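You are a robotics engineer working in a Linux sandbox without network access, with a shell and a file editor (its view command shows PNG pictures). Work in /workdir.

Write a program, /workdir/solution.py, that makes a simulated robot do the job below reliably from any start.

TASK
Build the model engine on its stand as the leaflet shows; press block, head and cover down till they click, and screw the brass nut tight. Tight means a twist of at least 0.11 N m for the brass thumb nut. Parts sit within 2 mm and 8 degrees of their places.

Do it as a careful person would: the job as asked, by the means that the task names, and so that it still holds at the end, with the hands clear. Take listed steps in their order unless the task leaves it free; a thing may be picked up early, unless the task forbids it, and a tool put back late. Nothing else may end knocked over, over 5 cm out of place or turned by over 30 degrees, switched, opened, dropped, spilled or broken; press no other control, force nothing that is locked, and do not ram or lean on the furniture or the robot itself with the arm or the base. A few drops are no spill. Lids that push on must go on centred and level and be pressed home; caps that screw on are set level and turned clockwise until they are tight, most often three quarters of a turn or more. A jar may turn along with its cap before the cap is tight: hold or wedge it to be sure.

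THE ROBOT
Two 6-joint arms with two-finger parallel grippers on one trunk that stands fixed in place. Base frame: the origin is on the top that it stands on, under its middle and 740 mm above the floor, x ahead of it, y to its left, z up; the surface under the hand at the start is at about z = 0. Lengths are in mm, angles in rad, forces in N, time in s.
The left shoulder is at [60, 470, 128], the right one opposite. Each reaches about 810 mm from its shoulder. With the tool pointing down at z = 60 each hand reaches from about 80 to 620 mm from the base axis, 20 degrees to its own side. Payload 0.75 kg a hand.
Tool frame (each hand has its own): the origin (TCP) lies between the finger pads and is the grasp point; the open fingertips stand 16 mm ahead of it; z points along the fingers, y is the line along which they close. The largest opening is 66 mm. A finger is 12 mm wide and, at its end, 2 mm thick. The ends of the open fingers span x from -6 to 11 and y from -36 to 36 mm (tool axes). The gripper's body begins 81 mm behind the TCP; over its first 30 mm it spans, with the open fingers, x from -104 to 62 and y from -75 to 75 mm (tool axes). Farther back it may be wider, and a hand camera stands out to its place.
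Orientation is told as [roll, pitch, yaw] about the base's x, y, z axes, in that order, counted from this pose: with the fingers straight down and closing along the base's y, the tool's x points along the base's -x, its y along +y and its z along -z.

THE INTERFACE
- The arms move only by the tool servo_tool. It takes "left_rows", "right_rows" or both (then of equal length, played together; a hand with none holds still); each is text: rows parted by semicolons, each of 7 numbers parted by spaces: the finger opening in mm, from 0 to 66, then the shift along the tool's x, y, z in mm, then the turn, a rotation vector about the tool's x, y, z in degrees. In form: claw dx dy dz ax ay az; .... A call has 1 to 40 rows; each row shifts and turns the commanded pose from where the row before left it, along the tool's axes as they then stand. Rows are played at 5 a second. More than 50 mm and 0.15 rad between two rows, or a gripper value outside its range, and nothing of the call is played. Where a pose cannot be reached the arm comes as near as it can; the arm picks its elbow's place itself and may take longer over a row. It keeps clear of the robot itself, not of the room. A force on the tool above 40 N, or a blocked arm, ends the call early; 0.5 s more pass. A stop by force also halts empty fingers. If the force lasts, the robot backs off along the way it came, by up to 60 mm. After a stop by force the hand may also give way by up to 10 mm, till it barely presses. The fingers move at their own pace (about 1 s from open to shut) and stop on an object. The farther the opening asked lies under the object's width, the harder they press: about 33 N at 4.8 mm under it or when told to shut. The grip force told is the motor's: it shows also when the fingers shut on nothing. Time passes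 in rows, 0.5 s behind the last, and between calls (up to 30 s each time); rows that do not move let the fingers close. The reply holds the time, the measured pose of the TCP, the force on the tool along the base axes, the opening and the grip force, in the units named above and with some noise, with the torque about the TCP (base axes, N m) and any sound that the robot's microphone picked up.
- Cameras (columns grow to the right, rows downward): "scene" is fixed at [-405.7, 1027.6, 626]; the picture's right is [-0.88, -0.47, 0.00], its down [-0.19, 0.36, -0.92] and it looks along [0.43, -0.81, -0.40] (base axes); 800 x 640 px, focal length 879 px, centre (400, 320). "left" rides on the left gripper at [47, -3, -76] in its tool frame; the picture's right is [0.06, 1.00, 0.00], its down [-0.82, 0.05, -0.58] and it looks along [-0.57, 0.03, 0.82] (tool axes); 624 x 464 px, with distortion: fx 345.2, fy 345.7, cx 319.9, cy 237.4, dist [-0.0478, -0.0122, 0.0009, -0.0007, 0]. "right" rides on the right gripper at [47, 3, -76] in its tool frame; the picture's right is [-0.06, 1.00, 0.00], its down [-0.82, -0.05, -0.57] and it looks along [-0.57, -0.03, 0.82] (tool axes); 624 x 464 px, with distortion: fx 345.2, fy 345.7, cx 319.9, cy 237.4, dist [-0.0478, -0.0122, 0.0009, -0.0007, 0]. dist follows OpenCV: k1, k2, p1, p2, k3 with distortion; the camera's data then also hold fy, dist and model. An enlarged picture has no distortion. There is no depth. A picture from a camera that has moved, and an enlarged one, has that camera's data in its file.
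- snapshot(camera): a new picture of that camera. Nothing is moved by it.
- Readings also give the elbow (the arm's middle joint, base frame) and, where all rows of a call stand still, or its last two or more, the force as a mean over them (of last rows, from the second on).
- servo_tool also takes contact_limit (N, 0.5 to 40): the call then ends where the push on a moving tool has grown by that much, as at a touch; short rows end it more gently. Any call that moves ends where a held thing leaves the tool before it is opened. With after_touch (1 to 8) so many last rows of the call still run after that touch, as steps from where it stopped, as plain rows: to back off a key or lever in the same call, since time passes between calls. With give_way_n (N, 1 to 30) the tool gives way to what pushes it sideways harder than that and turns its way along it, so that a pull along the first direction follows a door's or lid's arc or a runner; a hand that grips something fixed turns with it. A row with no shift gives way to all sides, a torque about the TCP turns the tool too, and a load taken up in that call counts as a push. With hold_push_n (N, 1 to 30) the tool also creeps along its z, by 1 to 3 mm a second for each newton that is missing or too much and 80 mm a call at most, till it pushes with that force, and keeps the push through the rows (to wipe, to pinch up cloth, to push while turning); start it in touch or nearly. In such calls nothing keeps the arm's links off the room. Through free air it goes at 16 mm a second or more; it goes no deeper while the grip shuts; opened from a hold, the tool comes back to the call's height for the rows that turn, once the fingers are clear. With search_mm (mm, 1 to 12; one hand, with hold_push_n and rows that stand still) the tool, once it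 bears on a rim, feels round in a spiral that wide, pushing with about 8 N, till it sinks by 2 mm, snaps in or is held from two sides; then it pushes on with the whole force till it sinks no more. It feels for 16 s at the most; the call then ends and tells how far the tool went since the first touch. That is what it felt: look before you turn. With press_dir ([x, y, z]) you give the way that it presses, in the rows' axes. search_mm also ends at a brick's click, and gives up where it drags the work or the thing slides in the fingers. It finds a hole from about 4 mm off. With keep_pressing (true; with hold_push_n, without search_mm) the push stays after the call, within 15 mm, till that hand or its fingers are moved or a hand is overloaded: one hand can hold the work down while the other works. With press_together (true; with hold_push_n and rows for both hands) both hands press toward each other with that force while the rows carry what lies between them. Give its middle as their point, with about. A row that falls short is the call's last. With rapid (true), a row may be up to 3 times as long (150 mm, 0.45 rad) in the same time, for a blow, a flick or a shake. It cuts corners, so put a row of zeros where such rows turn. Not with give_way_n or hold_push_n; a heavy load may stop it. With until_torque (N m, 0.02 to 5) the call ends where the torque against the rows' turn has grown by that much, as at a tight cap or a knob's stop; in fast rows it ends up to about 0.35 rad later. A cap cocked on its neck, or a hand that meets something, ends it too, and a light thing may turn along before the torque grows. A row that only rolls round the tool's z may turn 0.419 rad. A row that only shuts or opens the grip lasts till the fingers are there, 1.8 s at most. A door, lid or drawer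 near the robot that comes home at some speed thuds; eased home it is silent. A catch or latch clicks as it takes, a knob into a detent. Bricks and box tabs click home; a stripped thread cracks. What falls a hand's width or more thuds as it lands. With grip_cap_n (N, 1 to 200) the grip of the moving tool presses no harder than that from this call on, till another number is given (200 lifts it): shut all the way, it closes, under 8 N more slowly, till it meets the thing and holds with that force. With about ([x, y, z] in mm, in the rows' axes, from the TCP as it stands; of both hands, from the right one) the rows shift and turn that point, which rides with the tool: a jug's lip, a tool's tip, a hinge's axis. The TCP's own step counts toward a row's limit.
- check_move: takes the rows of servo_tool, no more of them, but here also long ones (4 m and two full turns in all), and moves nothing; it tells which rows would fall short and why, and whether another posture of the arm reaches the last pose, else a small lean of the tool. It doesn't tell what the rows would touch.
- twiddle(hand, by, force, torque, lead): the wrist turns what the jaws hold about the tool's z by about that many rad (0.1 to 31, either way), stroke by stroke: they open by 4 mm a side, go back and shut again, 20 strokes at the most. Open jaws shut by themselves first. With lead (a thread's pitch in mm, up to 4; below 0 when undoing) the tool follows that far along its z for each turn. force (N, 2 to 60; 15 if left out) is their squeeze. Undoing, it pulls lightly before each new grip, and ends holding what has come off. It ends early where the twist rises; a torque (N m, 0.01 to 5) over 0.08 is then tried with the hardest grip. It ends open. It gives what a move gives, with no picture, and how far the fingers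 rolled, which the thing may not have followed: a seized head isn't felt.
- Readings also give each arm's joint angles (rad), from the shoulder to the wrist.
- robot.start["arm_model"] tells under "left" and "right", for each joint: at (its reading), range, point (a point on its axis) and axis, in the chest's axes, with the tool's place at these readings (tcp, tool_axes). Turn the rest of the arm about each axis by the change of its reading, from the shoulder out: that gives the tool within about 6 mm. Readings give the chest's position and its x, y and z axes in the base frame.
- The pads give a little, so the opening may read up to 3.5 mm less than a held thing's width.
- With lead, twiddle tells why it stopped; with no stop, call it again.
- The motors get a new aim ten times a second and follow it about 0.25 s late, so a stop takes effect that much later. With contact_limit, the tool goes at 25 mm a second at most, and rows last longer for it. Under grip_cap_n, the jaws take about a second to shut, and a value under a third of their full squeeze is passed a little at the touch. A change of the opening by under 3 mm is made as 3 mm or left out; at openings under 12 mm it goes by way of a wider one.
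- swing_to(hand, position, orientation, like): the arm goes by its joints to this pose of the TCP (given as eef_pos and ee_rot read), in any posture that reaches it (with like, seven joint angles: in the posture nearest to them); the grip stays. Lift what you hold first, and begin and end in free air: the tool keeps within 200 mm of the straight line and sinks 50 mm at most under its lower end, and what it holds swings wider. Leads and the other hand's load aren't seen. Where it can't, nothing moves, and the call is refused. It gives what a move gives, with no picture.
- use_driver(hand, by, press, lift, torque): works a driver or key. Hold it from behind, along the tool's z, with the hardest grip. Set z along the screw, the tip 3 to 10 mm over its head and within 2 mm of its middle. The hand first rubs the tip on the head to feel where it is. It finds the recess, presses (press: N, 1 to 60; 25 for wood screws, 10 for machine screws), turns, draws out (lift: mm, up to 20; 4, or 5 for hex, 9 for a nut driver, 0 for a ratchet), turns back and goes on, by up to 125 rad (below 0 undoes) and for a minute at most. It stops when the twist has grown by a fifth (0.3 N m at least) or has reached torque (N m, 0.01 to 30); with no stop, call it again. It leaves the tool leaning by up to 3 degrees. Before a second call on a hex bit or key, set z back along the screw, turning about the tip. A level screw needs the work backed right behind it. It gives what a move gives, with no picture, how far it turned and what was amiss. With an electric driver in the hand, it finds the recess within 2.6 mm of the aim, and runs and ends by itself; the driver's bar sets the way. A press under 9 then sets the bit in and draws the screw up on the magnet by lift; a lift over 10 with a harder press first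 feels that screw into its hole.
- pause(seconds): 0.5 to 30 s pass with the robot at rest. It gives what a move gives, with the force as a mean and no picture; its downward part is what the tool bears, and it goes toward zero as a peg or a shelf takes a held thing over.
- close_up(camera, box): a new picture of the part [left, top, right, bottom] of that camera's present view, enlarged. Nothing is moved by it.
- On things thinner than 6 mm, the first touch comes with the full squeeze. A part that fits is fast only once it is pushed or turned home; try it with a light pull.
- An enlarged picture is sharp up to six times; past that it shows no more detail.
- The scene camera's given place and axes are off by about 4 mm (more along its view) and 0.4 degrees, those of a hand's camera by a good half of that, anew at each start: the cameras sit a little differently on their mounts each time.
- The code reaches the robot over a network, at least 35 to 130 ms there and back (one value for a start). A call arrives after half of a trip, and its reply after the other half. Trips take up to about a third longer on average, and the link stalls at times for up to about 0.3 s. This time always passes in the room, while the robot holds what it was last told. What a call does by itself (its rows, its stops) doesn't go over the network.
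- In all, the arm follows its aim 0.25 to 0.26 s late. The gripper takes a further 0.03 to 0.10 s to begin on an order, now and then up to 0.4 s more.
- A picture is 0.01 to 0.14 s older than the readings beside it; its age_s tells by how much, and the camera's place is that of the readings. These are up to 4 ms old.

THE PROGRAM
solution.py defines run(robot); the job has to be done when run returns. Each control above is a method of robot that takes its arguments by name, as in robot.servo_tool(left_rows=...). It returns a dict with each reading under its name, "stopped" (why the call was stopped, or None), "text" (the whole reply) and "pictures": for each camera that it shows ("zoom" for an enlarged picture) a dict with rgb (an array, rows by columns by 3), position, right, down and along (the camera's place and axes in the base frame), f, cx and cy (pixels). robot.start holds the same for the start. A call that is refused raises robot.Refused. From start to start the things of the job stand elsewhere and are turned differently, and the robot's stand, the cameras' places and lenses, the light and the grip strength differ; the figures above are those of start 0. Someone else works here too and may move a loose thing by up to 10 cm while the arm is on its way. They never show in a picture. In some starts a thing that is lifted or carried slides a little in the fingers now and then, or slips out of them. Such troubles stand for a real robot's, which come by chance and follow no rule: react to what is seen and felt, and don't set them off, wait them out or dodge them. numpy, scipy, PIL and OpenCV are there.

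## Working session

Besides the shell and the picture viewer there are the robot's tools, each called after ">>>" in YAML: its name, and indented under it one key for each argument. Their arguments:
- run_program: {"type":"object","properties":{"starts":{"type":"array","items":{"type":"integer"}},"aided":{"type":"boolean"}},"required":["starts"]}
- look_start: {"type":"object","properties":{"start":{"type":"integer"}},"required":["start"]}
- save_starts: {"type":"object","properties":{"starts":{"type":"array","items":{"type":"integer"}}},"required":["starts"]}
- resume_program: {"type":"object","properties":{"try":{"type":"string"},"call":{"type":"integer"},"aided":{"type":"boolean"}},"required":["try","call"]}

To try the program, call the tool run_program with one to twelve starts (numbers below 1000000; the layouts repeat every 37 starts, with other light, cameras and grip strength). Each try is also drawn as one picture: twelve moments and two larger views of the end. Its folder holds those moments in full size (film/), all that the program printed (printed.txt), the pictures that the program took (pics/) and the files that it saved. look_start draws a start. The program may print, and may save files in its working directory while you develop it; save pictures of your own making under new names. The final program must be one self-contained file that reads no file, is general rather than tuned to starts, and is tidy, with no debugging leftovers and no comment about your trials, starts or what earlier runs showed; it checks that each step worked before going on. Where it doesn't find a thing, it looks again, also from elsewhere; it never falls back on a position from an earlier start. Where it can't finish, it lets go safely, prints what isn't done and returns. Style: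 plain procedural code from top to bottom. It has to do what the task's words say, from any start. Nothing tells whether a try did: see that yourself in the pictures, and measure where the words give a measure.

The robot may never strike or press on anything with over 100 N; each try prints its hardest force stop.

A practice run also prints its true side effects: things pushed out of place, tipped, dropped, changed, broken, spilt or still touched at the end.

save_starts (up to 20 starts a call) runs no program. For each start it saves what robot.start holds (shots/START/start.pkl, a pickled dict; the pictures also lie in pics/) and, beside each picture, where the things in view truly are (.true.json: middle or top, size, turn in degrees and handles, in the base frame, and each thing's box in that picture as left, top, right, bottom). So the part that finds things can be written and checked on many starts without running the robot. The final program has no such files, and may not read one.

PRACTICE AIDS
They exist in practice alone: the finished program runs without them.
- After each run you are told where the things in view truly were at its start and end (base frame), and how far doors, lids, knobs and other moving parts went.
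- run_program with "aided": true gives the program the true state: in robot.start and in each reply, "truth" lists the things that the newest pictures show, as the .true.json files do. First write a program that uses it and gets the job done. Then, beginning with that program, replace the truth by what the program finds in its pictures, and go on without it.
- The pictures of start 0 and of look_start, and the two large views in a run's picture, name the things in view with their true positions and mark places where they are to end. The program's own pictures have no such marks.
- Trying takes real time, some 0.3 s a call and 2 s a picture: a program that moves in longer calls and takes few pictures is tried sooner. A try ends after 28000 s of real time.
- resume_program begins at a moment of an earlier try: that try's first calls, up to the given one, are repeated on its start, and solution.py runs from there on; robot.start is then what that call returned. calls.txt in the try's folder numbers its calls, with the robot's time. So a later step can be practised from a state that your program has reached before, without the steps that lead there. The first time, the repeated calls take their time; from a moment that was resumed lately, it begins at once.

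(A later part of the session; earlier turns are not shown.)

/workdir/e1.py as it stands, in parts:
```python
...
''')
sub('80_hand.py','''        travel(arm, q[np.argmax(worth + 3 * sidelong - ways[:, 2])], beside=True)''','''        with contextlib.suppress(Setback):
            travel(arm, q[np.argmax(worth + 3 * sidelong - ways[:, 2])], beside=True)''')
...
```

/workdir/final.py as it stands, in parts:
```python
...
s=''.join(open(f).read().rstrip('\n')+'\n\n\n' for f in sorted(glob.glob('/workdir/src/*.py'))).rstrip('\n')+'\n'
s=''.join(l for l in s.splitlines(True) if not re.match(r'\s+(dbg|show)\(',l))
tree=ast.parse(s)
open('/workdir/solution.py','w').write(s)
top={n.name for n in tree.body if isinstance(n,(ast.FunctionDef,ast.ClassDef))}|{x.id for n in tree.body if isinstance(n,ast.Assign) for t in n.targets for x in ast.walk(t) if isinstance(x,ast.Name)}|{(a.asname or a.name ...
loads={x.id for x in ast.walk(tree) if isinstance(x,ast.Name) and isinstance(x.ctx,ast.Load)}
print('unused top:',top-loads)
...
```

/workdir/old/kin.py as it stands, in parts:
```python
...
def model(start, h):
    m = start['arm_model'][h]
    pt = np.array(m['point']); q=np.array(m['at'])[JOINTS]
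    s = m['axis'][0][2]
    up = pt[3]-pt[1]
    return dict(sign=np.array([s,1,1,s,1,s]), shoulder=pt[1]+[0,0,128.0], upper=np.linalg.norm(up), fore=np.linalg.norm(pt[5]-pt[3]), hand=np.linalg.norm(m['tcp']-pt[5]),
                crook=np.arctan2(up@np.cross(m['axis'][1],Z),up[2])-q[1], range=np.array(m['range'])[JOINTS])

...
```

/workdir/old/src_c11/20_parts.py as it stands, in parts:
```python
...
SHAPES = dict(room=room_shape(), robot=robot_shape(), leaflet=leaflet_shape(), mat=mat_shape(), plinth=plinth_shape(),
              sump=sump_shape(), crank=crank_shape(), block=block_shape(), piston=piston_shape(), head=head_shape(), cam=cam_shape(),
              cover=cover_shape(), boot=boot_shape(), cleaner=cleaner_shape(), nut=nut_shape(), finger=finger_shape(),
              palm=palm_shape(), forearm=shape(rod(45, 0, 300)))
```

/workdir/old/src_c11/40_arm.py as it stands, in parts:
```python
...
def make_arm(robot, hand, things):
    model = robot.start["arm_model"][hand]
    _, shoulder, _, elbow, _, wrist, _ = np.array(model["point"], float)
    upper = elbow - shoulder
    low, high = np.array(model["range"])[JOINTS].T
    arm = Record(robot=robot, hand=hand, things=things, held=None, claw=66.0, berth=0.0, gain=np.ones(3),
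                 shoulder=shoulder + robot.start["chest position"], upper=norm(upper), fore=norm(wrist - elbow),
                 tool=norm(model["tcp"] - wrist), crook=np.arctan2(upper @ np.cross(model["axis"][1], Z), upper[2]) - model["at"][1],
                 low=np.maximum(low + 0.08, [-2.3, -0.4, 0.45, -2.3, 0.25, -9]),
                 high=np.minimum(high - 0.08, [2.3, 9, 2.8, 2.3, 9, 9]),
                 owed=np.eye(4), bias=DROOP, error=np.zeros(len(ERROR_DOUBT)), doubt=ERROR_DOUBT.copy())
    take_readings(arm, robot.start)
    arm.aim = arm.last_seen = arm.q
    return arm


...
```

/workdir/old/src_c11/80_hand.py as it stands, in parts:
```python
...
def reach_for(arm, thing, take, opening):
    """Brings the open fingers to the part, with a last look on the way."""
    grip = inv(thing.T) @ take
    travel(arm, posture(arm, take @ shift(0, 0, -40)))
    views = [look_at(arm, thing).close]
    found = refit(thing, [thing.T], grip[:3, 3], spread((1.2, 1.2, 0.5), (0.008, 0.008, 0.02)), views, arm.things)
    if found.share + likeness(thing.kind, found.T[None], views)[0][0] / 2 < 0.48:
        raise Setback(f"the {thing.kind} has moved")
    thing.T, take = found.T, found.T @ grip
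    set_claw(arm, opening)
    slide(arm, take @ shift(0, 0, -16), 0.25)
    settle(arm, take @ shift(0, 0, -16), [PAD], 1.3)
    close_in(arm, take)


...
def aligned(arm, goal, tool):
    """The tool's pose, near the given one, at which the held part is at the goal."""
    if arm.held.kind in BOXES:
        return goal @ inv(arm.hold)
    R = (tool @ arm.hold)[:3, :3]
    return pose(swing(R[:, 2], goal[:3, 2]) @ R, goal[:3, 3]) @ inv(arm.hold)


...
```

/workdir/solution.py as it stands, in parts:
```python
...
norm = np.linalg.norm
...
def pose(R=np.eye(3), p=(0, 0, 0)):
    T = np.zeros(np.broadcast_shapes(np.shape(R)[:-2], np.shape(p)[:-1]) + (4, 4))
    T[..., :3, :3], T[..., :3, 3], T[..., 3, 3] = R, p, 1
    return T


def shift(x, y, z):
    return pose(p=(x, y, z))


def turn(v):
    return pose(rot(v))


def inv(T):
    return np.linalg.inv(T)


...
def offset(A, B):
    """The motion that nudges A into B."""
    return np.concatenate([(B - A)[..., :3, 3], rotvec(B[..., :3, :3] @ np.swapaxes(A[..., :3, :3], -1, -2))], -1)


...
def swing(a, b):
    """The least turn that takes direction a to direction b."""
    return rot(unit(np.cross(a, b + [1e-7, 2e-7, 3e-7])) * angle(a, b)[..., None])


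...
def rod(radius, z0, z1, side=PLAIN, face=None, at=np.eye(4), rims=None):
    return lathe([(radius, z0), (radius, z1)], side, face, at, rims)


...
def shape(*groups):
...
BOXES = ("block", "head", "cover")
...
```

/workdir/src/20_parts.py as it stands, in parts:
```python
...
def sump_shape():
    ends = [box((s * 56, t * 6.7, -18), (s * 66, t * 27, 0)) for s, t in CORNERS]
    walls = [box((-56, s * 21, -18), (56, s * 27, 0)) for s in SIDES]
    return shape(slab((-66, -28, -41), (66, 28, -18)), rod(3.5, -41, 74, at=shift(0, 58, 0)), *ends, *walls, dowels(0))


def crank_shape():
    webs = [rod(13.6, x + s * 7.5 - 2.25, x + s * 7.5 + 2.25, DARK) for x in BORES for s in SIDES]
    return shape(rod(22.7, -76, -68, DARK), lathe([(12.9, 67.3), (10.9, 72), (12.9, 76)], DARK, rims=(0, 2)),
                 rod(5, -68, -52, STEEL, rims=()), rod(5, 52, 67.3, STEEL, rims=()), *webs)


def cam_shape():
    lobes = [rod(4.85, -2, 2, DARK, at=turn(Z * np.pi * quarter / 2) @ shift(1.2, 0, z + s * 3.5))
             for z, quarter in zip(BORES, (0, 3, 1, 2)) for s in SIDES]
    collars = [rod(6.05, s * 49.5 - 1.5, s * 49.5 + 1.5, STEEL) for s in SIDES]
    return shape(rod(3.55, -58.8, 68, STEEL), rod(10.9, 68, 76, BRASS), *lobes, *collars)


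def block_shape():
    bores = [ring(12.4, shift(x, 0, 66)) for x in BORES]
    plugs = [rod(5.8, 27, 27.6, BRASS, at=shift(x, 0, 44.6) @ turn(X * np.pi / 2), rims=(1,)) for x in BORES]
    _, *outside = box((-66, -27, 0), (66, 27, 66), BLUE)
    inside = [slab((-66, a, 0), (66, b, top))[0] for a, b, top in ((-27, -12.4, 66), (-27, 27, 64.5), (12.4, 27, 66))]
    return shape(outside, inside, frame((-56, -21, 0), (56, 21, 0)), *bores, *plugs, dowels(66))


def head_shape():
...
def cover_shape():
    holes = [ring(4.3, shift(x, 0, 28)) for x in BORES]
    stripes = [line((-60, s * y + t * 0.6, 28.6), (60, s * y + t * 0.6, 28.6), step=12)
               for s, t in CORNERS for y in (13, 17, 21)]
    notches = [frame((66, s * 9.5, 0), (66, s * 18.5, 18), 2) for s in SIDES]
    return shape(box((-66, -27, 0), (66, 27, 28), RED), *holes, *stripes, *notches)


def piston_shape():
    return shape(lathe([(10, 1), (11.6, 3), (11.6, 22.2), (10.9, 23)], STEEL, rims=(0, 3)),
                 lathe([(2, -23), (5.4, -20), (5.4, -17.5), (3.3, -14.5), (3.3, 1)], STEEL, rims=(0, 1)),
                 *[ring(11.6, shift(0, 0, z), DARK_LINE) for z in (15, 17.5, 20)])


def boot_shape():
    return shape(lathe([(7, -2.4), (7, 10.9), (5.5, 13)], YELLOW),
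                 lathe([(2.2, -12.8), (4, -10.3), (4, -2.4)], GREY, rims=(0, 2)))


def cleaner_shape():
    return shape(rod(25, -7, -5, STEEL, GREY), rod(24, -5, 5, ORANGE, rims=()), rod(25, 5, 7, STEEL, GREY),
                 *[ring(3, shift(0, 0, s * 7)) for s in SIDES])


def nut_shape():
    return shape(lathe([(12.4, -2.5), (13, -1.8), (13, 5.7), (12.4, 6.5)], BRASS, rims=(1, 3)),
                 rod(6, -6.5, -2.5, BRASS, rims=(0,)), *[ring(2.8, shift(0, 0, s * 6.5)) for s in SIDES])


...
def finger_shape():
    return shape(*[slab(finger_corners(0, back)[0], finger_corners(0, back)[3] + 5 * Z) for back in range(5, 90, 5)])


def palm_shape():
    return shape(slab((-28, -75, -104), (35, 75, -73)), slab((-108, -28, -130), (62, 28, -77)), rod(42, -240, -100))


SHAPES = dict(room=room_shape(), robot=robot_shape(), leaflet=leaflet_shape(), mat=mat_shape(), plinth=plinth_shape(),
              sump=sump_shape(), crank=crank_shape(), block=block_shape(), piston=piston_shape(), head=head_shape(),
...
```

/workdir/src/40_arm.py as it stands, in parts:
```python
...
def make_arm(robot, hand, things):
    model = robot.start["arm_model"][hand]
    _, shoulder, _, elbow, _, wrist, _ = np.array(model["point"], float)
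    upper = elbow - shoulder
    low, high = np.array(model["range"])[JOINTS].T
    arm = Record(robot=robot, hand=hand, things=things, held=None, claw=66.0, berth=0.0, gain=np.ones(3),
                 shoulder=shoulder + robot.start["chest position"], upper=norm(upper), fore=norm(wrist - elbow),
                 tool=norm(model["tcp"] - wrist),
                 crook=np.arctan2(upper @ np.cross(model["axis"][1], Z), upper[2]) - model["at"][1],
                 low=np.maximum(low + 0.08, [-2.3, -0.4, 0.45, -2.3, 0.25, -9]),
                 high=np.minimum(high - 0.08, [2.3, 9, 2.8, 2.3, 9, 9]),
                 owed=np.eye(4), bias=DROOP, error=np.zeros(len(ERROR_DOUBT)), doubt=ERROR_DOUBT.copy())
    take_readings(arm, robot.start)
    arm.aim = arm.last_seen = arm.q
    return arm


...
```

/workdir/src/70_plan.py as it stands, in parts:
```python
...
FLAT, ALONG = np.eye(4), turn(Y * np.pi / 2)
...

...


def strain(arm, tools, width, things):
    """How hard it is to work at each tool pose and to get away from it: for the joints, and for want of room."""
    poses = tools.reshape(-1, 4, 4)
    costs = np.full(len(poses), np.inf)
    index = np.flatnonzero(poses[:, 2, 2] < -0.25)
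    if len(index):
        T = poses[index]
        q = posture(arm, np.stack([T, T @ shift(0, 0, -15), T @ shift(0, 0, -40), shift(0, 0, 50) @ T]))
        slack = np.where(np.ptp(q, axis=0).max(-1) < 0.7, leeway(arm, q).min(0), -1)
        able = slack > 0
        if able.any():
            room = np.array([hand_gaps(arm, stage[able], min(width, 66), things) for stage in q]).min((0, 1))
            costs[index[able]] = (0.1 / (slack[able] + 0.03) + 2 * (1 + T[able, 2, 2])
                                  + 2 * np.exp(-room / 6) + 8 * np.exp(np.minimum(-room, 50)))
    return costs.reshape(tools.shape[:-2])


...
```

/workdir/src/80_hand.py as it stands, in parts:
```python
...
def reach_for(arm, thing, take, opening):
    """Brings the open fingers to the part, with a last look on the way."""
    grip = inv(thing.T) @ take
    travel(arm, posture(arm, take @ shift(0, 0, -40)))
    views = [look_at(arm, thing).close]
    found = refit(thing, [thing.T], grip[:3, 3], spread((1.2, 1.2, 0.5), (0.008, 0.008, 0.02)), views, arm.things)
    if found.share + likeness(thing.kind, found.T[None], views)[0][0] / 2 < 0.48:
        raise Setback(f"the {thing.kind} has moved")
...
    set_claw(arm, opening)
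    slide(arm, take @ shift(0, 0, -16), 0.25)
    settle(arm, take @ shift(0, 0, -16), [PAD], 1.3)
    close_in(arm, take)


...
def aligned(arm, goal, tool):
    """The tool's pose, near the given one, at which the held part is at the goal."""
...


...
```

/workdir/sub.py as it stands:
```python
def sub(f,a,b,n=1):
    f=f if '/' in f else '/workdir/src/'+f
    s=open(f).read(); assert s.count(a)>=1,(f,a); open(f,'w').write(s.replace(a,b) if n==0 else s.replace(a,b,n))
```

```bash
cd /workdir && cp -r src old/src_c11 && python - <<'E'
exec(open('sub.py').read())
sub('70_plan.py','''def strain(arm, tools, width, things):''','''def nearest_spin(kind, T, near):
    """Of the poses that come to the same thing for this part, the one that is least turned from another."""
    return T if kind in BOXES else pose(swing(near[:3, 2], T[:3, 2]) @ near[:3, :3], T[:3, 3])


def strain(arm, tools, width, things):''')
sub('80_hand.py','''    if arm.held.kind in BOXES:
        return goal @ inv(arm.hold)
    R = (tool @ arm.hold)[:3, :3]
    return pose(swing(R[:, 2], goal[:3, 2]) @ R, goal[:3, 3]) @ inv(arm.hold)
''','''    return nearest_spin(arm.held.kind, goal, tool @ arm.hold) @ inv(arm.hold)
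''')
sub('80_hand.py','''    thing.T, take = found.T, found.T @ grip
''','''    thing.T = nearest_spin(thing.kind, found.T, thing.T)
    take = thing.T @ grip
''')
sub('20_parts.py','''              sump=sump_shape(), crank=crank_shape(), block=block_shape(), piston=piston_shape(), head=head_shape(), cam=cam_shape(),
              cover=cover_shape(), boot=boot_shape(), cleaner=cleaner_shape(), nut=nut_shape(), finger=finger_shape(),
              palm=palm_shape(), forearm=shape(rod(45, 0, 300)))''','''              sump=sump_shape(), crank=crank_shape(), block=block_shape(), piston=piston_shape(), head=head_shape(),
              cam=cam_shape(), cover=cover_shape(), boot=boot_shape(), cleaner=cleaner_shape(), nut=nut_shape(),
              finger=finger_shape(), palm=palm_shape(), forearm=shape(rod(45, 0, 300)))''')
sub('40_arm.py','''                 tool=norm(model["tcp"] - wrist), crook=np.arctan2(upper @ np.cross(model["axis"][1], Z), upper[2]) - model["at"][1],
''','''                 tool=norm(model["tcp"] - wrist),
                 crook=np.arctan2(upper @ np.cross(model["axis"][1], Z), upper[2]) - model["at"][1],
''')
E
python final.py; grep -nE "dbg|show\(|truth|LOG|MR\b|open\(|start[0-9]|trial" solution.py | head; python -c "
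import time;t=time.time()
import solution as s, numpy as np
print('import',time.time()-t)
A=s.ALONG; B=s.shift(1,2,0)@s.ALONG@s.turn(s.Z*3.14)
print(s.offset(A,s.nearest_spin('cam',B,A)).round(4))"
echo; grep -h "refit cam 1" runs/0[45][0-9]_*/dbg.txt runs/060*/dbg.txt | wc -l; grep -h "refit cam 1" runs/0[45][0-9]_*/dbg.txt runs/060*/dbg.txt | awk -F'[][]' '{split($4,a," "); if (a[4]>200||a[4]<-200) print}' | head
```

```text
unused top: {'run'}
2050 lines; long: []
import 0.8284392356872559
[1. 2. 0. 0. 0. 0.]

124
[571 768] refit cam 1 0.56 130 [  -0.17    6.19   -1.42 -624.52  -20.61    1.  ]
[671 1114] refit cam 1 0.49 121 [   0.83   -2.53  -20.22 3140.46    2.26   39.15]
```

>>> run_program:
  starts: [111,115,119,123,127,131,135,139,143,147]

```text
start 111: the program ran to its end; ended at 2174 s after 1350 calls; force stops 0; side effects: none; picture: runs/061_start111/film.png
truly, at the start (base frame, mm): crankshaft middle [185.0, 223.0, 34.0], turned -90.0 degrees; piston middle [66.0, 290.0, 14.0], turned 102.0 degrees; piston middle [112.0, 242.0, 36.0], turned -90.0 degrees; piston middle [64.0, 228.0, 23.0], turned -27.0 degrees; piston middle [77.0, 156.0, 22.0], turned -12.0 degrees; camshaft middle [95.0, -313.0, 16.0], turned 180.0 degrees; camshaft middle [208.0, -208.0, 25.0], turned -90.0 degrees; spark plug boot middle [288.0, -261.0, 23.0], turned 173.0 degrees; spark plug boot middle [33.0, -257.0, 13.0], turned -115.0 degrees; air cleaner middle [327.0, -319.0, 16.0], turned -63.0 degrees; cylinder block middle [305.0, 200.0, 37.0], turned -79.0 degrees; cylinder head middle [311.0, 45.0, 39.0], turned -90.0 degrees; cam cover middle [297.0, -144.0, 24.0], turned 60.0 degrees; brass thumb nut middle [262.0, -303.0, 17.0],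 turned 119.0 degrees; engine leaflet middle [492.0, 13.0, 133.0], turned -89.0 degrees; engine project board middle [220.0, 5.0, 20.0], turned -90.0 degrees
truly, at the end (base frame, mm): crankshaft middle [150.0, 5.0, 68.0], turned -90.0 degrees; camshaft middle [135.0, -3.0, 167.0], turned -90.0 degrees; camshaft middle [163.0, -2.0, 167.0], turned -90.0 degrees; spark plug boot middle [149.0, 20.0, 189.0], turned -17.0 degrees; spark plug boot middle [149.0, 48.0, 189.0], turned 54.0 degrees; spark plug boot middle [150.0, -8.0, 189.0], turned -30.0 degrees; spark plug boot middle [149.0, -35.0, 189.0], turned -149.0 degrees; air cleaner middle [207.0, 6.0, 171.0], turned 49.0 degrees; cylinder block middle [149.0, 6.0, 106.0], turned -90.0 degrees; cylinder head middle [172.0, 6.0, 163.0], turned -90.0 degrees; cam cover middle [149.0, 6.0, 172.0], turned -90.0 degrees; brass thumb nut middle [207.0, 7.0, 185.0], turned 88.0 degrees; engine leaflet middle [492.0, 13.0, 133.0], turned -89.0 degrees
Setback: the boot has slid too far in the fingers
All parts are fitted.
The nut is tight.

start 115: the program ran to its end; ended at 2060 s after 1377 calls; force stops 0; side effects: none; picture: runs/061_start115/film.png
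truly, at the start (base frame, mm): crankshaft middle [185.0, 223.0, 34.0], turned -90.0 degrees; piston middle [112.0, 290.0, 36.0], turned -90.0 degrees; piston middle [186.0, 410.0, 23.0], turned -125.0 degrees; piston middle [70.0, 319.0, 22.0], turned 81.0 degrees; camshaft middle [158.0, -208.0, 25.0], turned -90.0 degrees; camshaft middle [208.0, -208.0, 25.0], turned -90.0 degrees; spark plug boot middle [109.0, -321.0, 13.0], turned 14.0 degrees; spark plug boot middle [73.0, -113.0, 23.0], turned 96.0 degrees; spark plug boot middle [98.0, -283.0, 23.0], turned 170.0 degrees; spark plug boot middle [102.0, -256.0, 25.0], turned -90.0 degrees; air cleaner middle [330.0, -302.0, 17.0], turned -119.0 degrees; cylinder block middle [299.0, 217.0, 37.0], turned 104.0 degrees; cylinder head middle [311.0, 45.0, 39.0], turned -90.0 degrees; cam cover middle [300.0, -137.0, 24.0], turned -67.0 degrees; brass thumb nut middle [267.0, -326.0, 8.0], turned -83.0 degrees; engine leaflet middle [492.0, -12.0, 133.0], turned -91.0 degrees
truly, at the end (base frame, mm): crankshaft middle [149.0, 4.0, 68.0], turned -90.0 degrees; camshaft middle [134.0, -5.0, 167.0], turned -90.0 degrees; camshaft middle [163.0, -5.0, 167.0], turned -90.0 degrees; spark plug boot middle [148.0, -38.0, 189.0], turned 113.0 degrees; spark plug boot middle [149.0, 46.0, 189.0], turned 156.0 degrees; spark plug boot middle [149.0, 18.0, 189.0], turned -80.0 degrees; spark plug boot middle [149.0, -10.0, 189.0], turned -17.0 degrees; air cleaner middle [206.0, 4.0, 171.0], turned -27.0 degrees; cylinder block middle [149.0, 4.0, 106.0], turned -90.0 degrees; cylinder head middle [172.0, 4.0, 163.0], turned -90.0 degrees; cam cover middle [149.0, 4.0, 172.0], turned -90.0 degrees; brass thumb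 nut middle [207.0, 4.0, 185.0], turned 6.0 degrees; engine leaflet middle [492.0, -12.0, 133.0], turned -91.0 degrees; folded blue t-shirt middle [160.0, 703.0, 31.0], turned -89.0 degrees
All parts are fitted.
The nut is tight.

start 119: the program ran to its end; ended at 1896 s after 1196 calls; force stops 0; side effects: none; picture: runs/061_start119/film.png
truly, at the start (base frame, mm): crankshaft middle [285.0, 223.0, 34.0], turned -90.0 degrees; piston middle [212.0, 290.0, 36.0], turned -90.0 degrees; piston middle [180.0, 249.0, 22.0], turned -23.0 degrees; piston middle [360.0, -53.0, 22.0], turned 178.0 degrees; piston middle [172.0, -135.0, 22.0], turned -2.0 degrees; camshaft middle [258.0, -208.0, 25.0], turned -90.0 degrees; camshaft middle [308.0, -208.0, 25.0], turned -90.0 degrees; spark plug boot middle [352.0, -211.0, 23.0], turned 20.0 degrees; spark plug boot middle [365.0, -98.0, 23.0], turned 131.0 degrees; spark plug boot middle [276.0, -312.0, 23.0], turned 68.0 degrees; spark plug boot middle [226.0, -280.0, 23.0], turned -72.0 degrees; air cleaner middle [454.0, -250.0, 17.0], turned 160.0 degrees; cylinder block middle [390.0, 223.0, 48.0], turned -90.0 degrees; cylinder head middle [411.0, 45.0, 39.0], turned -90.0 degrees; cam cover middle [420.0, -135.0, 24.0], turned -90.0 degrees; brass thumb nut middle [155.0, -240.0, 7.0], turned 169.0 degrees
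truly, at the end (base frame, mm): crankshaft middle [249.0, 8.0, 68.0], turned -89.0 degrees; camshaft middle [236.0, -1.0, 167.0], turned -90.0 degrees; camshaft middle [263.0, -1.0, 167.0], turned -89.0 degrees; spark plug boot middle [249.0, 49.0, 189.0], turned -36.0 degrees; spark plug boot middle [249.0, 21.0, 189.0], turned 124.0 degrees; spark plug boot middle [249.0, -7.0, 189.0], turned -20.0 degrees; spark plug boot middle [250.0, -35.0, 189.0], turned -117.0 degrees; air cleaner middle [307.0, 7.0, 171.0], turned -70.0 degrees; cylinder block middle [249.0, 7.0, 106.0], turned -89.0 degrees; cylinder head middle [272.0, 7.0, 163.0], turned -89.0 degrees; cam cover middle [249.0, 7.0, 172.0], turned -89.0 degrees; brass thumb nut middle [307.0, 8.0, 185.0], turned 73.0 degrees; folded blue t-shirt middle [260.0, 703.0, 31.0], turned -89.0 degrees; folded blue t-shirt middle [263.0, 707.0, 10.0], turned -91.0 degrees; engine project board middle [320.0, 5.0, 20.0], turned -90.0 degrees; engine stand middle [264.0, 7.0, 76.0], turned -90.0 degrees
All parts are fitted.
The nut is tight.

start 123: the program ran to its end; ended at 1800 s after 1182 calls; force stops 0; side effects: none; picture: runs/061_start123/film.png
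truly, at the start (base frame, mm): crankshaft middle [285.0, 223.0, 34.0], turned -90.0 degrees; piston middle [158.0, 302.0, 14.0], turned -76.0 degrees; piston middle [212.0, 242.0, 36.0], turned -90.0 degrees; piston middle [125.0, 227.0, 12.0], turned 157.0 degrees; piston middle [181.0, 145.0, 21.0], turned 9.0 degrees; camshaft middle [258.0, -208.0, 25.0], turned -90.0 degrees; camshaft middle [308.0, -209.0, 25.0], turned -90.0 degrees; spark plug boot middle [276.0, 124.0, 23.0], turned 72.0 degrees; spark plug boot middle [344.0, -139.0, 23.0], turned 143.0 degrees; spark plug boot middle [202.0, -214.0, 25.0], turned -90.0 degrees; spark plug boot middle [247.0, -344.0, 7.0], turned 75.0 degrees; air cleaner middle [210.0, -325.0, 14.0], turned -3.0 degrees; cylinder block middle [390.0, 223.0, 48.0], turned -90.0 degrees; cylinder head middle [411.0, 45.0, 39.0], turned -90.0 degrees; cam cover middle [420.0, -135.0, 24.0], turned -90.0 degrees; brass thumb nut middle [455.0, -260.0, 17.0], turned -92.0 degrees
truly, at the end (base frame, mm): crankshaft middle [249.0, 6.0, 68.0], turned -90.0 degrees; camshaft middle [235.0, -4.0, 167.0], turned -90.0 degrees; camshaft middle [263.0, -3.0, 167.0], turned -90.0 degrees; spark plug boot middle [250.0, 47.0, 189.0], turned 84.0 degrees; spark plug boot middle [250.0, 19.0, 189.0], turned -164.0 degrees; spark plug boot middle [249.0, -9.0, 189.0], turned -7.0 degrees; spark plug boot middle [249.0, -37.0, 189.0], turned -143.0 degrees; air cleaner middle [307.0, 5.0, 171.0], turned -130.0 degrees; cylinder block middle [250.0, 5.0, 106.0], turned -90.0 degrees; cylinder head middle [272.0, 5.0, 163.0], turned -90.0 degrees; cam cover middle [250.0, 5.0, 172.0], turned -90.0 degrees; brass thumb nut middle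 [308.0, 5.0, 185.0], turned -106.0 degrees; folded blue t-shirt middle [260.0, 703.0, 31.0], turned -89.0 degrees; folded blue t-shirt middle [263.0, 707.0, 10.0], turned -91.0 degrees; engine project board middle [320.0, 5.0, 20.0], turned -90.0 degrees; engine stand middle [265.0, 5.0, 76.0], turned -90.0 degrees
All parts are fitted.
The nut is tight.

start 127: the program ran to its end; ended at 1793 s after 1162 calls; force stops 0; side effects: none; picture: runs/061_start127/film.png
truly, at the start (base frame, mm): crankshaft middle [314.0, 151.0, 28.0], turned -87.0 degrees; piston middle [199.0, 314.0, 12.0], turned -97.0 degrees; piston middle [212.0, 192.0, 36.0], turned -90.0 degrees; piston middle [373.0, 308.0, 23.0], turned 157.0 degrees; piston middle [271.0, 283.0, 23.0], turned 24.0 degrees; camshaft middle [258.0, -258.0, 25.0], turned -90.0 degrees; camshaft middle [308.0, -258.0, 25.0], turned -90.0 degrees; spark plug boot middle [156.0, -313.0, 13.0], turned 127.0 degrees; spark plug boot middle [365.0, -108.0, 23.0], turned -2.0 degrees; spark plug boot middle [224.0, -336.0, 23.0], turned -170.0 degrees; spark plug boot middle [229.0, -369.0, 13.0], turned -76.0 degrees; air cleaner middle [361.0, -362.0, 17.0], turned 95.0 degrees; cylinder block middle [390.0, 173.0, 48.0], turned -90.0 degrees; cylinder head middle [411.0, -5.0, 39.0], turned -90.0 degrees; cam cover middle [405.0, -224.0, 24.0], turned -47.0 degrees; brass thumb nut middle [155.0, -178.0, 7.0], turned 2.0 degrees
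truly, at the end (base frame, mm): crankshaft middle [248.0, -47.0, 68.0], turned -90.0 degrees; camshaft middle [233.0, -56.0, 167.0], turned -91.0 degrees; spark plug boot middle [247.0, -61.0, 189.0], turned 76.0 degrees; spark plug boot middle [248.0, -4.0, 189.0], turned -1.0 degrees; spark plug boot middle [248.0, -32.0, 189.0], turned -97.0 degrees; spark plug boot middle [247.0, -89.0, 189.0], turned -120.0 degrees; air cleaner middle [305.0, -47.0, 171.0], turned -164.0 degrees; cylinder block middle [247.0, -47.0, 106.0], turned -91.0 degrees; cylinder head middle [270.0, -47.0, 163.0], turned -91.0 degrees; cam cover middle [247.0, -47.0, 172.0], turned -91.0 degrees; brass thumb nut middle [305.0, -47.0, 185.0], turned -68.0 degrees; engine stand middle [262.0, -47.0, 76.0], turned -90.0 degrees; engine project board middle [320.0, -45.0, 20.0], turned -90.0 degrees
All parts are fitted.
The nut is tight.

start 131: the program ran to its end; ended at 1813 s after 1171 calls; force stops 0; side effects: none; picture: runs/061_start131/film.png
truly, at the start (base frame, mm): crankshaft middle [285.0, 223.0, 34.0], turned -90.0 degrees; piston middle [212.0, 290.0, 36.0], turned -90.0 degrees; piston middle [212.0, 242.0, 36.0], turned -90.0 degrees; piston middle [138.0, 207.0, 11.0], turned -3.0 degrees; piston middle [167.0, 348.0, 12.0], turned 125.0 degrees; camshaft middle [258.0, -208.0, 25.0], turned -90.0 degrees; camshaft middle [308.0, -208.0, 25.0], turned -90.0 degrees; spark plug boot middle [289.0, -327.0, 13.0], turned 136.0 degrees; spark plug boot middle [350.0, -193.0, 23.0], turned -121.0 degrees; spark plug boot middle [202.0, -214.0, 25.0], turned -90.0 degrees; spark plug boot middle [190.0, -319.0, 13.0], turned 34.0 degrees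; air cleaner middle [408.0, -283.0, 17.0], turned 128.0 degrees; cylinder block middle [390.0, 223.0, 48.0], turned -90.0 degrees; cylinder head middle [411.0, 45.0, 39.0], turned -90.0 degrees; cam cover middle [420.0, -135.0, 24.0], turned -90.0 degrees; brass thumb nut middle [364.0, -110.0, 17.0], turned -92.0 degrees
truly, at the end (base frame, mm): crankshaft middle [248.0, 6.0, 68.0], turned -90.0 degrees; camshaft middle [235.0, -3.0, 167.0], turned -90.0 degrees; camshaft middle [263.0, -3.0, 167.0], turned -90.0 degrees; spark plug boot middle [249.0, 20.0, 189.0], turned -94.0 degrees; spark plug boot middle [249.0, 48.0, 189.0], turned -170.0 degrees; spark plug boot middle [249.0, -8.0, 189.0], turned -14.0 degrees; spark plug boot middle [249.0, -36.0, 189.0], turned -55.0 degrees; air cleaner middle [307.0, 6.0, 171.0], turned -107.0 degrees; cylinder block middle [249.0, 6.0, 106.0], turned -90.0 degrees; cylinder head middle [271.0, 6.0, 163.0], turned -90.0 degrees; cam cover middle [249.0, 6.0, 172.0], turned -90.0 degrees; brass thumb nut middle [307.0, 6.0, 185.0], turned 147.0 degrees; folded blue t-shirt middle [260.0, 703.0, 31.0], turned -89.0 degrees; folded blue t-shirt middle [263.0, 707.0, 10.0], turned -91.0 degrees; engine project board middle [320.0, 5.0, 20.0], turned -90.0 degrees; engine stand middle [264.0, 6.0, 76.0], turned -90.0 degrees
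Setback: the piston is not home
All parts are fitted.
The nut is tight.

start 135: the program ran to its end; ended at 1961 s after 1219 calls; force stops 0; side effects: none; picture: runs/061_start135/film.png
truly, at the start (base frame, mm): crankshaft middle [288.0, 315.0, 27.0], turned 168.0 degrees; piston middle [149.0, 284.0, 22.0], turned 168.0 degrees; piston middle [78.0, 308.0, 21.0], turned -34.0 degrees; piston middle [184.0, 122.0, 33.0], turned 105.0 degrees; piston middle [177.0, 334.0, 23.0], turned 52.0 degrees; camshaft middle [158.0, -208.0, 25.0], turned -90.0 degrees; camshaft middle [208.0, -208.0, 25.0], turned -90.0 degrees; spark plug boot middle [71.0, -225.0, 23.0], turned 172.0 degrees; spark plug boot middle [243.0, -325.0, 13.0], turned 100.0 degrees; spark plug boot middle [36.0, -277.0, 7.0], turned -75.0 degrees; spark plug boot middle [105.0, -314.0, 23.0], turned -70.0 degrees; air cleaner middle [360.0, -274.0, 17.0], turned -98.0 degrees; cylinder block middle [286.0, 198.0, 37.0], turned 129.0 degrees; cylinder head middle [311.0, 45.0, 39.0], turned -90.0 degrees; cam cover middle [310.0, -125.0, 24.0], turned -90.0 degrees; brass thumb nut middle [253.0, -284.0, 17.0], turned -63.0 degrees
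truly, at the end (base frame, mm): crankshaft middle [148.0, 6.0, 68.0], turned -90.0 degrees; camshaft middle [135.0, -3.0, 167.0], turned -90.0 degrees; camshaft middle [162.0, -3.0, 167.0], turned -90.0 degrees; spark plug boot middle [148.0, 47.0, 189.0], turned 100.0 degrees; spark plug boot middle [149.0, 19.0, 189.0], turned -159.0 degrees; spark plug boot middle [148.0, -37.0, 189.0], turned 13.0 degrees; spark plug boot middle [149.0, -9.0, 189.0], turned -172.0 degrees; air cleaner middle [206.0, 6.0, 171.0], turned -103.0 degrees; cylinder block middle [149.0, 5.0, 106.0], turned -90.0 degrees; cylinder head middle [171.0, 5.0, 163.0], turned -90.0 degrees; cam cover middle [149.0, 5.0, 172.0], turned -90.0 degrees; brass thumb nut middle [207.0, 5.0, 185.0], turned 9.0 degrees; engine leaflet middle [486.0, 37.0, 133.0], turned -90.0 degrees
All parts are fitted.
The nut is tight.

start 139: the program ran to its end; ended at 1864 s after 1248 calls; force stops 0; side effects: none; picture: runs/061_start139/film.png
truly, at the start (base frame, mm): crankshaft middle [285.0, 223.0, 34.0], turned -90.0 degrees; piston middle [212.0, 290.0, 36.0], turned -90.0 degrees; piston middle [212.0, 242.0, 36.0], turned -90.0 degrees; piston middle [178.0, 200.0, 22.0], turned 14.0 degrees; piston middle [212.0, 146.0, 36.0], turned -90.0 degrees; camshaft middle [258.0, -208.0, 25.0], turned -90.0 degrees; camshaft middle [308.0, -208.0, 25.0], turned -90.0 degrees; spark plug boot middle [178.0, 135.0, 23.0], turned 14.0 degrees; spark plug boot middle [268.0, -326.0, 13.0], turned 121.0 degrees; spark plug boot middle [202.0, -214.0, 25.0], turned -90.0 degrees; spark plug boot middle [217.0, -287.0, 23.0], turned -135.0 degrees; air cleaner middle [396.0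, -252.0, 17.0], turned -84.0 degrees; cylinder block middle [400.0, 224.0, 37.0], turned -12.0 degrees; cylinder head middle [411.0, 45.0, 39.0], turned -90.0 degrees; cam cover middle [420.0, -135.0, 24.0], turned -90.0 degrees; brass thumb nut middle [398.0, -322.0, 12.0], turned 0.0 degrees
truly, at the end (base frame, mm): crankshaft middle [249.0, 5.0, 68.0], turned -90.0 degrees; camshaft middle [235.0, -4.0, 167.0], turned -90.0 degrees; camshaft middle [262.0, -3.0, 167.0], turned -90.0 degrees; spark plug boot middle [249.0, 47.0, 189.0], turned -26.0 degrees; spark plug boot middle [249.0, -8.0, 189.0], turned -145.0 degrees; spark plug boot middle [248.0, -37.0, 189.0], turned -138.0 degrees; spark plug boot middle [249.0, 20.0, 189.0], turned -19.0 degrees; air cleaner middle [307.0, 5.0, 171.0], turned -163.0 degrees; cylinder block middle [249.0, 6.0, 106.0], turned -90.0 degrees; cylinder head middle [271.0, 5.0, 163.0], turned -90.0 degrees; cam cover middle [249.0, 6.0, 172.0], turned -90.0 degrees; brass thumb nut middle [307.0, 5.0, 185.0], turned 106.0 degrees; folded blue t-shirt middle [260.0, 703.0, 31.0], turned -89.0 degrees; folded blue t-shirt middle [263.0, 707.0, 10.0], turned -91.0 degrees; engine project board middle [320.0, 5.0, 20.0], turned -90.0 degrees; engine stand middle [264.0, 6.0, 76.0], turned -90.0 degrees
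Setback: the block has moved
All parts are fitted.
The nut is tight.

start 143: the program ran to its end; ended at 1786 s after 1152 calls; force stops 0; side effects: none; picture: runs/061_start143/film.png
truly, at the start (base frame, mm): crankshaft middle [185.0, 223.0, 34.0], turned -90.0 degrees; piston middle [63.0, 287.0, 14.0], turned 87.0 degrees; piston middle [112.0, 242.0, 36.0], turned -90.0 degrees; piston middle [236.0, 332.0, 23.0], turned 12.0 degrees; piston middle [236.0, 219.0, 22.0], turned -84.0 degrees; camshaft middle [158.0, -208.0, 25.0], turned -90.0 degrees; camshaft middle [208.0, -208.0, 25.0], turned -90.0 degrees; spark plug boot middle [60.0, 195.0, 13.0], turned 17.0 degrees; spark plug boot middle [245.0, -216.0, 23.0], turned -160.0 degrees; spark plug boot middle [-8.0, -186.0, 7.0], turned 77.0 degrees; air cleaner middle [296.0, -329.0, 13.0], turned -69.0 degrees; cylinder block middle [290.0, 223.0, 48.0], turned -90.0 degrees; cylinder head middle [311.0, 45.0, 39.0], turned -90.0 degrees; cam cover middle [320.0, -135.0, 24.0], turned -90.0 degrees; brass thumb nut middle [221.0, -329.0, 7.0], turned 152.0 degrees; engine leaflet middle [495.0, 40.0, 133.0], turned -89.0 degrees
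truly, at the end (base frame, mm): crankshaft middle [148.0, 6.0, 68.0], turned -90.0 degrees; camshaft middle [135.0, -2.0, 167.0], turned -90.0 degrees; camshaft middle [163.0, -3.0, 167.0], turned -90.0 degrees; spark plug boot middle [149.0, 19.0, 189.0], turned 68.0 degrees; spark plug boot middle [149.0, 48.0, 189.0], turned 72.0 degrees; spark plug boot middle [149.0, -8.0, 189.0], turned -114.0 degrees; spark plug boot middle [148.0, -36.0, 189.0], turned 177.0 degrees; air cleaner middle [207.0, 5.0, 171.0], turned 15.0 degrees; cylinder block middle [149.0, 5.0, 106.0], turned -90.0 degrees; cylinder head middle [171.0, 5.0, 163.0], turned -90.0 degrees; cam cover middle [149.0, 5.0, 172.0], turned -90.0 degrees; brass thumb nut middle [207.0, 5.0, 185.0], turned -111.0 degrees; engine leaflet middle [495.0, 40.0, 133.0], turned -89.0 degrees
All parts are fitted.
The nut is tight.

start 147: the program ran to its end; ended at 2125 s after 1353 calls; force stops 0; side effects: none; picture: runs/061_start147/film.png
truly, at the start (base frame, mm): crankshaft middle [285.0, 223.0, 34.0], turned -90.0 degrees; piston middle [258.0, 327.0, 21.0], turned -8.0 degrees; piston middle [179.0, 231.0, 21.0], turned 4.0 degrees; piston middle [166.0, 188.0, 21.0], turned 88.0 degrees; piston middle [212.0, 146.0, 36.0], turned -90.0 degrees; camshaft middle [258.0, -209.0, 25.0], turned -90.0 degrees; camshaft middle [308.0, -209.0, 25.0], turned -90.0 degrees; spark plug boot middle [364.0, -200.0, 23.0], turned -170.0 degrees; spark plug boot middle [282.0, -304.0, 23.0], turned 98.0 degrees; spark plug boot middle [205.0, -384.0, 7.0], turned -12.0 degrees; spark plug boot middle [202.0, -256.0, 25.0], turned -90.0 degrees; air cleaner middle [420.0, -326.0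, 14.0], turned -174.0 degrees; cylinder block middle [390.0, 223.0, 48.0], turned -90.0 degrees; cylinder head middle [411.0, 45.0, 39.0], turned -90.0 degrees; cam cover middle [420.0, -135.0, 24.0], turned -90.0 degrees; brass thumb nut middle [362.0, -127.0, 17.0], turned 55.0 degrees
truly, at the end (base frame, mm): crankshaft middle [249.0, 5.0, 68.0], turned -90.0 degrees; camshaft middle [234.0, -2.0, 167.0], turned -90.0 degrees; camshaft middle [262.0, -3.0, 167.0], turned -90.0 degrees; spark plug boot middle [248.0, -8.0, 189.0], turned 62.0 degrees; spark plug boot middle [248.0, 48.0, 189.0], turned -31.0 degrees; spark plug boot middle [248.0, -36.0, 189.0], turned -23.0 degrees; spark plug boot middle [248.0, 20.0, 189.0], turned 48.0 degrees; air cleaner middle [306.0, 6.0, 171.0], turned -87.0 degrees; cylinder block middle [248.0, 6.0, 106.0], turned -90.0 degrees; cylinder head middle [271.0, 6.0, 163.0], turned -90.0 degrees; cam cover middle [248.0, 6.0, 172.0], turned -90.0 degrees; brass thumb nut middle [306.0, 6.0, 185.0], turned -102.0 degrees; folded blue t-shirt middle [260.0, 703.0, 31.0], turned -89.0 degrees; folded blue t-shirt middle [263.0, 707.0, 10.0], turned -91.0 degrees; engine project board middle [320.0, 5.0, 20.0], turned -90.0 degrees; engine stand middle [263.0, 6.0, 76.0], turned -90.0 degrees
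Setback: it is not clear how the boot sits in the fingers
Setback: the boot has moved
All parts are fitted.
The nut is tight.
```

```bash
cd /workdir && cp solution.py old/solution_061.py && ls runs/061_start127 runs/061_start127/film && ls runs/061_start127/pics | wc -l && head -c 1500 runs/061_start127/calls.txt && echo ... && tail -n 12 runs/061_start127/calls.txt | cut -c1-300; grep -c -E "snap\b" runs/061_*/calls.txt
```

```text
runs/061_start127:
calls.txt
film
film.png
pics
printed.txt
solution.py

runs/061_start127/film:
00_0s.png
01_48s.png
02_119s.png
03_191s.png
04_301s.png
05_419s.png
06_651s.png
07_847s.png
08_1041s.png
09_1289s.png
10_1507s.png
11_1793s.png
732
1 0.1 s snapshot
2 0.4 s snapshot
3 3.0 s servo_tool
4 6.4 s servo_tool
5 6.5 s snapshot
6 9.3 s servo_tool
7 9.3 s snapshot
8 12.4 s servo_tool
9 12.4 s snapshot
10 14.8 s servo_tool
11 17.6 s servo_tool
12 17.6 s snapshot
13 20.0 s servo_tool
14 20.1 s snapshot
15 22.6 s servo_tool
16 22.6 s snapshot
17 25.2 s servo_tool
18 25.2 s snapshot
19 28.5 s servo_tool
20 28.6 s snapshot
21 30.8 s servo_tool
22 30.8 s snapshot
23 34.3 s servo_tool
24 35.9 s servo_tool
25 35.9 s snapshot
26 37.7 s servo_tool
27 37.8 s snapshot
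28 40.8 s servo_tool
29 40.9 s snapshot
30 43.4 s servo_tool
31 43.5 s snapshot
32 48.1 s servo_tool
33 48.1 s snapshot
34 80.5 s servo_tool
35 80.6 s snapshot
36 80.8 s close_up
37 84.6 s servo_tool
38 84.6 s snapshot
39 84.8 s close_up
40 91.9 s servo_tool
41 92.0 s snapshot
42 92.1 s close_up
43 93.7 s servo_tool
44 95.1 s servo_tool
45 96.5 s servo_tool
46 97.5 s servo_tool
47 99.5 s servo_tool
48 100.5 s servo_tool
49 102.8 s servo_tool
50 106.4 s servo_tool
51 112.2 s servo_tool
52 112.2 s snapshot
53 112.4 s close_up
54 112.6 s snapshot
55 113.0 s close_up
56 114.8 s servo_tool
57 116.1 s servo_tool
58 116.2 s snapshot
59 116.4 s close_up
60 116.7 s snapshot
61 116.9 s close_up
62 118.7 s servo_tool
63 119.7 s servo_tool
64 120.6 s servo_tool
65 121.6 s servo_tool
66 122.6 s servo_tool
67 123.6 s servo_tool
68 125.2 s servo_tool
69 126.3 s servo_tool
70 127.3 s servo_tool
71 128.9 s servo_tool
72 130.9 s servo_tool
73 132.7 s servo_tool
74 133.7 s servo_...
1151 1776.9 s snapshot
1152 1777.2 s close_up
1153 1782.0 s servo_tool
1154 1782.0 s snapshot
1155 1782.3 s close_up
1156 1784.8 s servo_tool
1157 1784.8 s snapshot
1158 1785.2 s close_up
1159 1789.1 s servo_tool
1160 1789.2 s snapshot
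1161 1789.4 s close_up
1162 1792.7 s servo_tool
runs/061_start111/calls.txt:0
runs/061_start115/calls.txt:0
runs/061_start119/calls.txt:0
runs/061_start123/calls.txt:0
runs/061_start127/calls.txt:0
runs/061_start131/calls.txt:0
runs/061_start135/calls.txt:0
runs/061_start139/calls.txt:0
runs/061_start143/calls.txt:0
runs/061_start147/calls.txt:0
```

View /workdir/runs/061_start127/film.png

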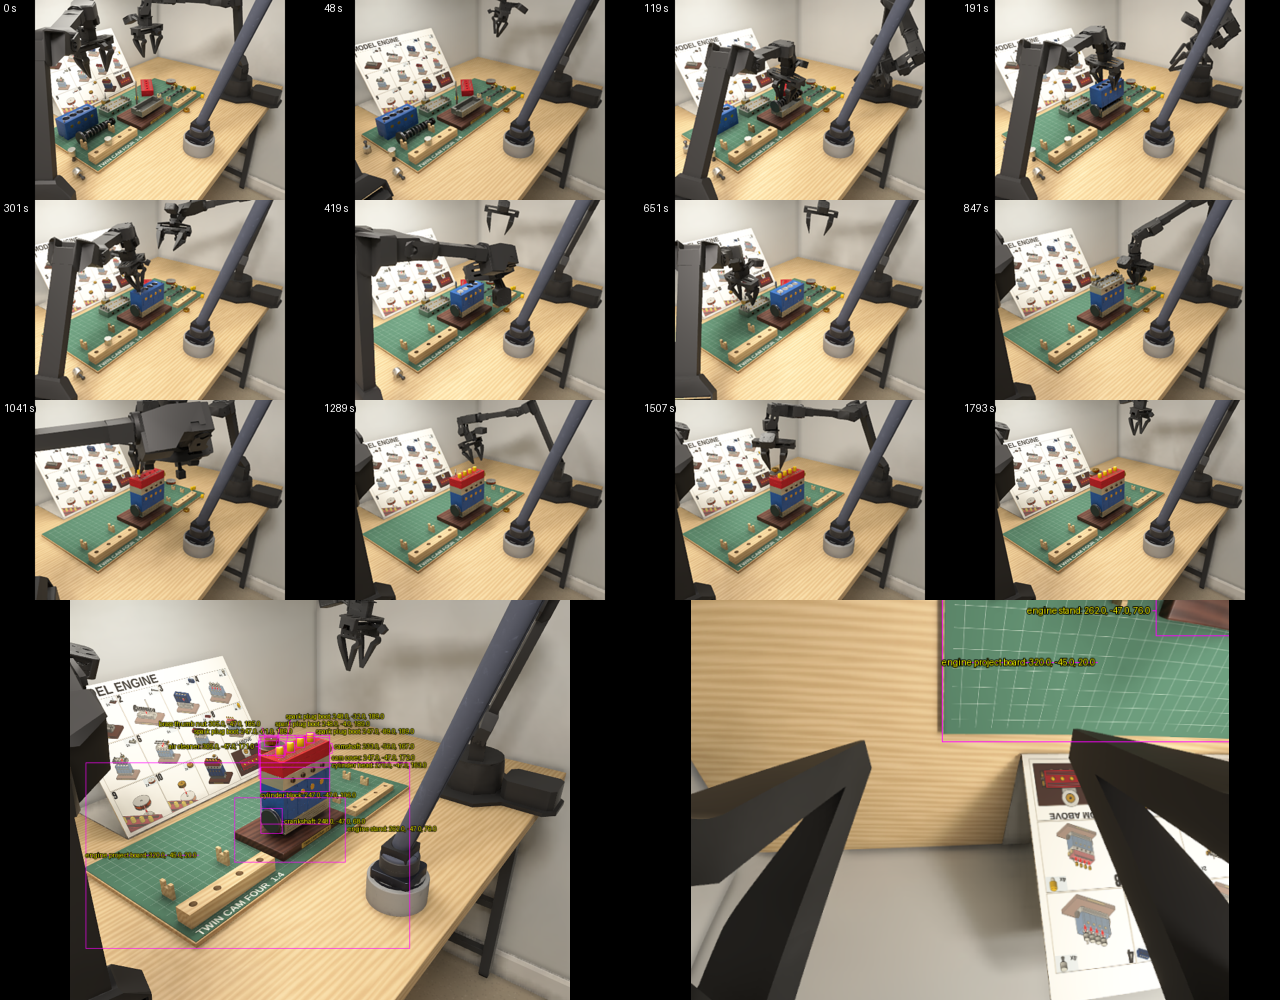

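```bash
cd /workdir && ls runs/061_start127/pics | head -8; ls runs/061_start127/pics | tail -8; cat > hid.py <<'E'
import sys,glob,cv2,numpy as np
run=sys.argv[1]
A=[];B=[]
for d in sorted(glob.glob(f'runs/{run}_start*')):
    fs=sorted(glob.glob(d+'/pics/*.png')+glob.glob(d+'/pics/*.jpg'),key=lambda f:int(f.split('/')[-1].split('_')[0]))
    last=None
    for i,f in enumerate(fs):
        if 'zoom' not in f: continue
        im=cv2.imread(f,cv2.IMREAD_REDUCED_COLOR_4).astype(float)
        b,g,r=np.moveaxis(im,2,0)
        blue=((b>1.25*g)&(b>1.6*r)); h,w=blue.shape
        if blue[h//4:3*h//4,w//4:3*w//4].mean()>0.3 and blue[h//2-4:h//2+4,w//2-4:w//2+4].mean()<0.5 and ((r>2*g)&(r>2*b)).mean()<0.05 and blue.mean()>0.3: last=i
    im=cv2.resize(cv2.imread(fs[last-1]),(400,298)); cv2.putText(im,d[-3:]+' '+fs[last-1].split('/')[-1],(5,290),0,0.6,(0,255,255),2); A.append(im)
while len(A)%4: A.append(0*A[0])
cv2.imwrite('v/hid.png',np.vstack([np.hstack(A[k:k+4]) for k in range(0,len(A),4)]))
E
python hid.py 061
```

```text
000_left.json
000_left.png
000_right.json
000_right.png
000_scene.json
000_scene.png
001_left.json
001_left.png
989_right.json
989_right.png
990_zoom.json
990_zoom.png
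992_right.json
992_right.png
993_zoom.json
993_zoom.png
```

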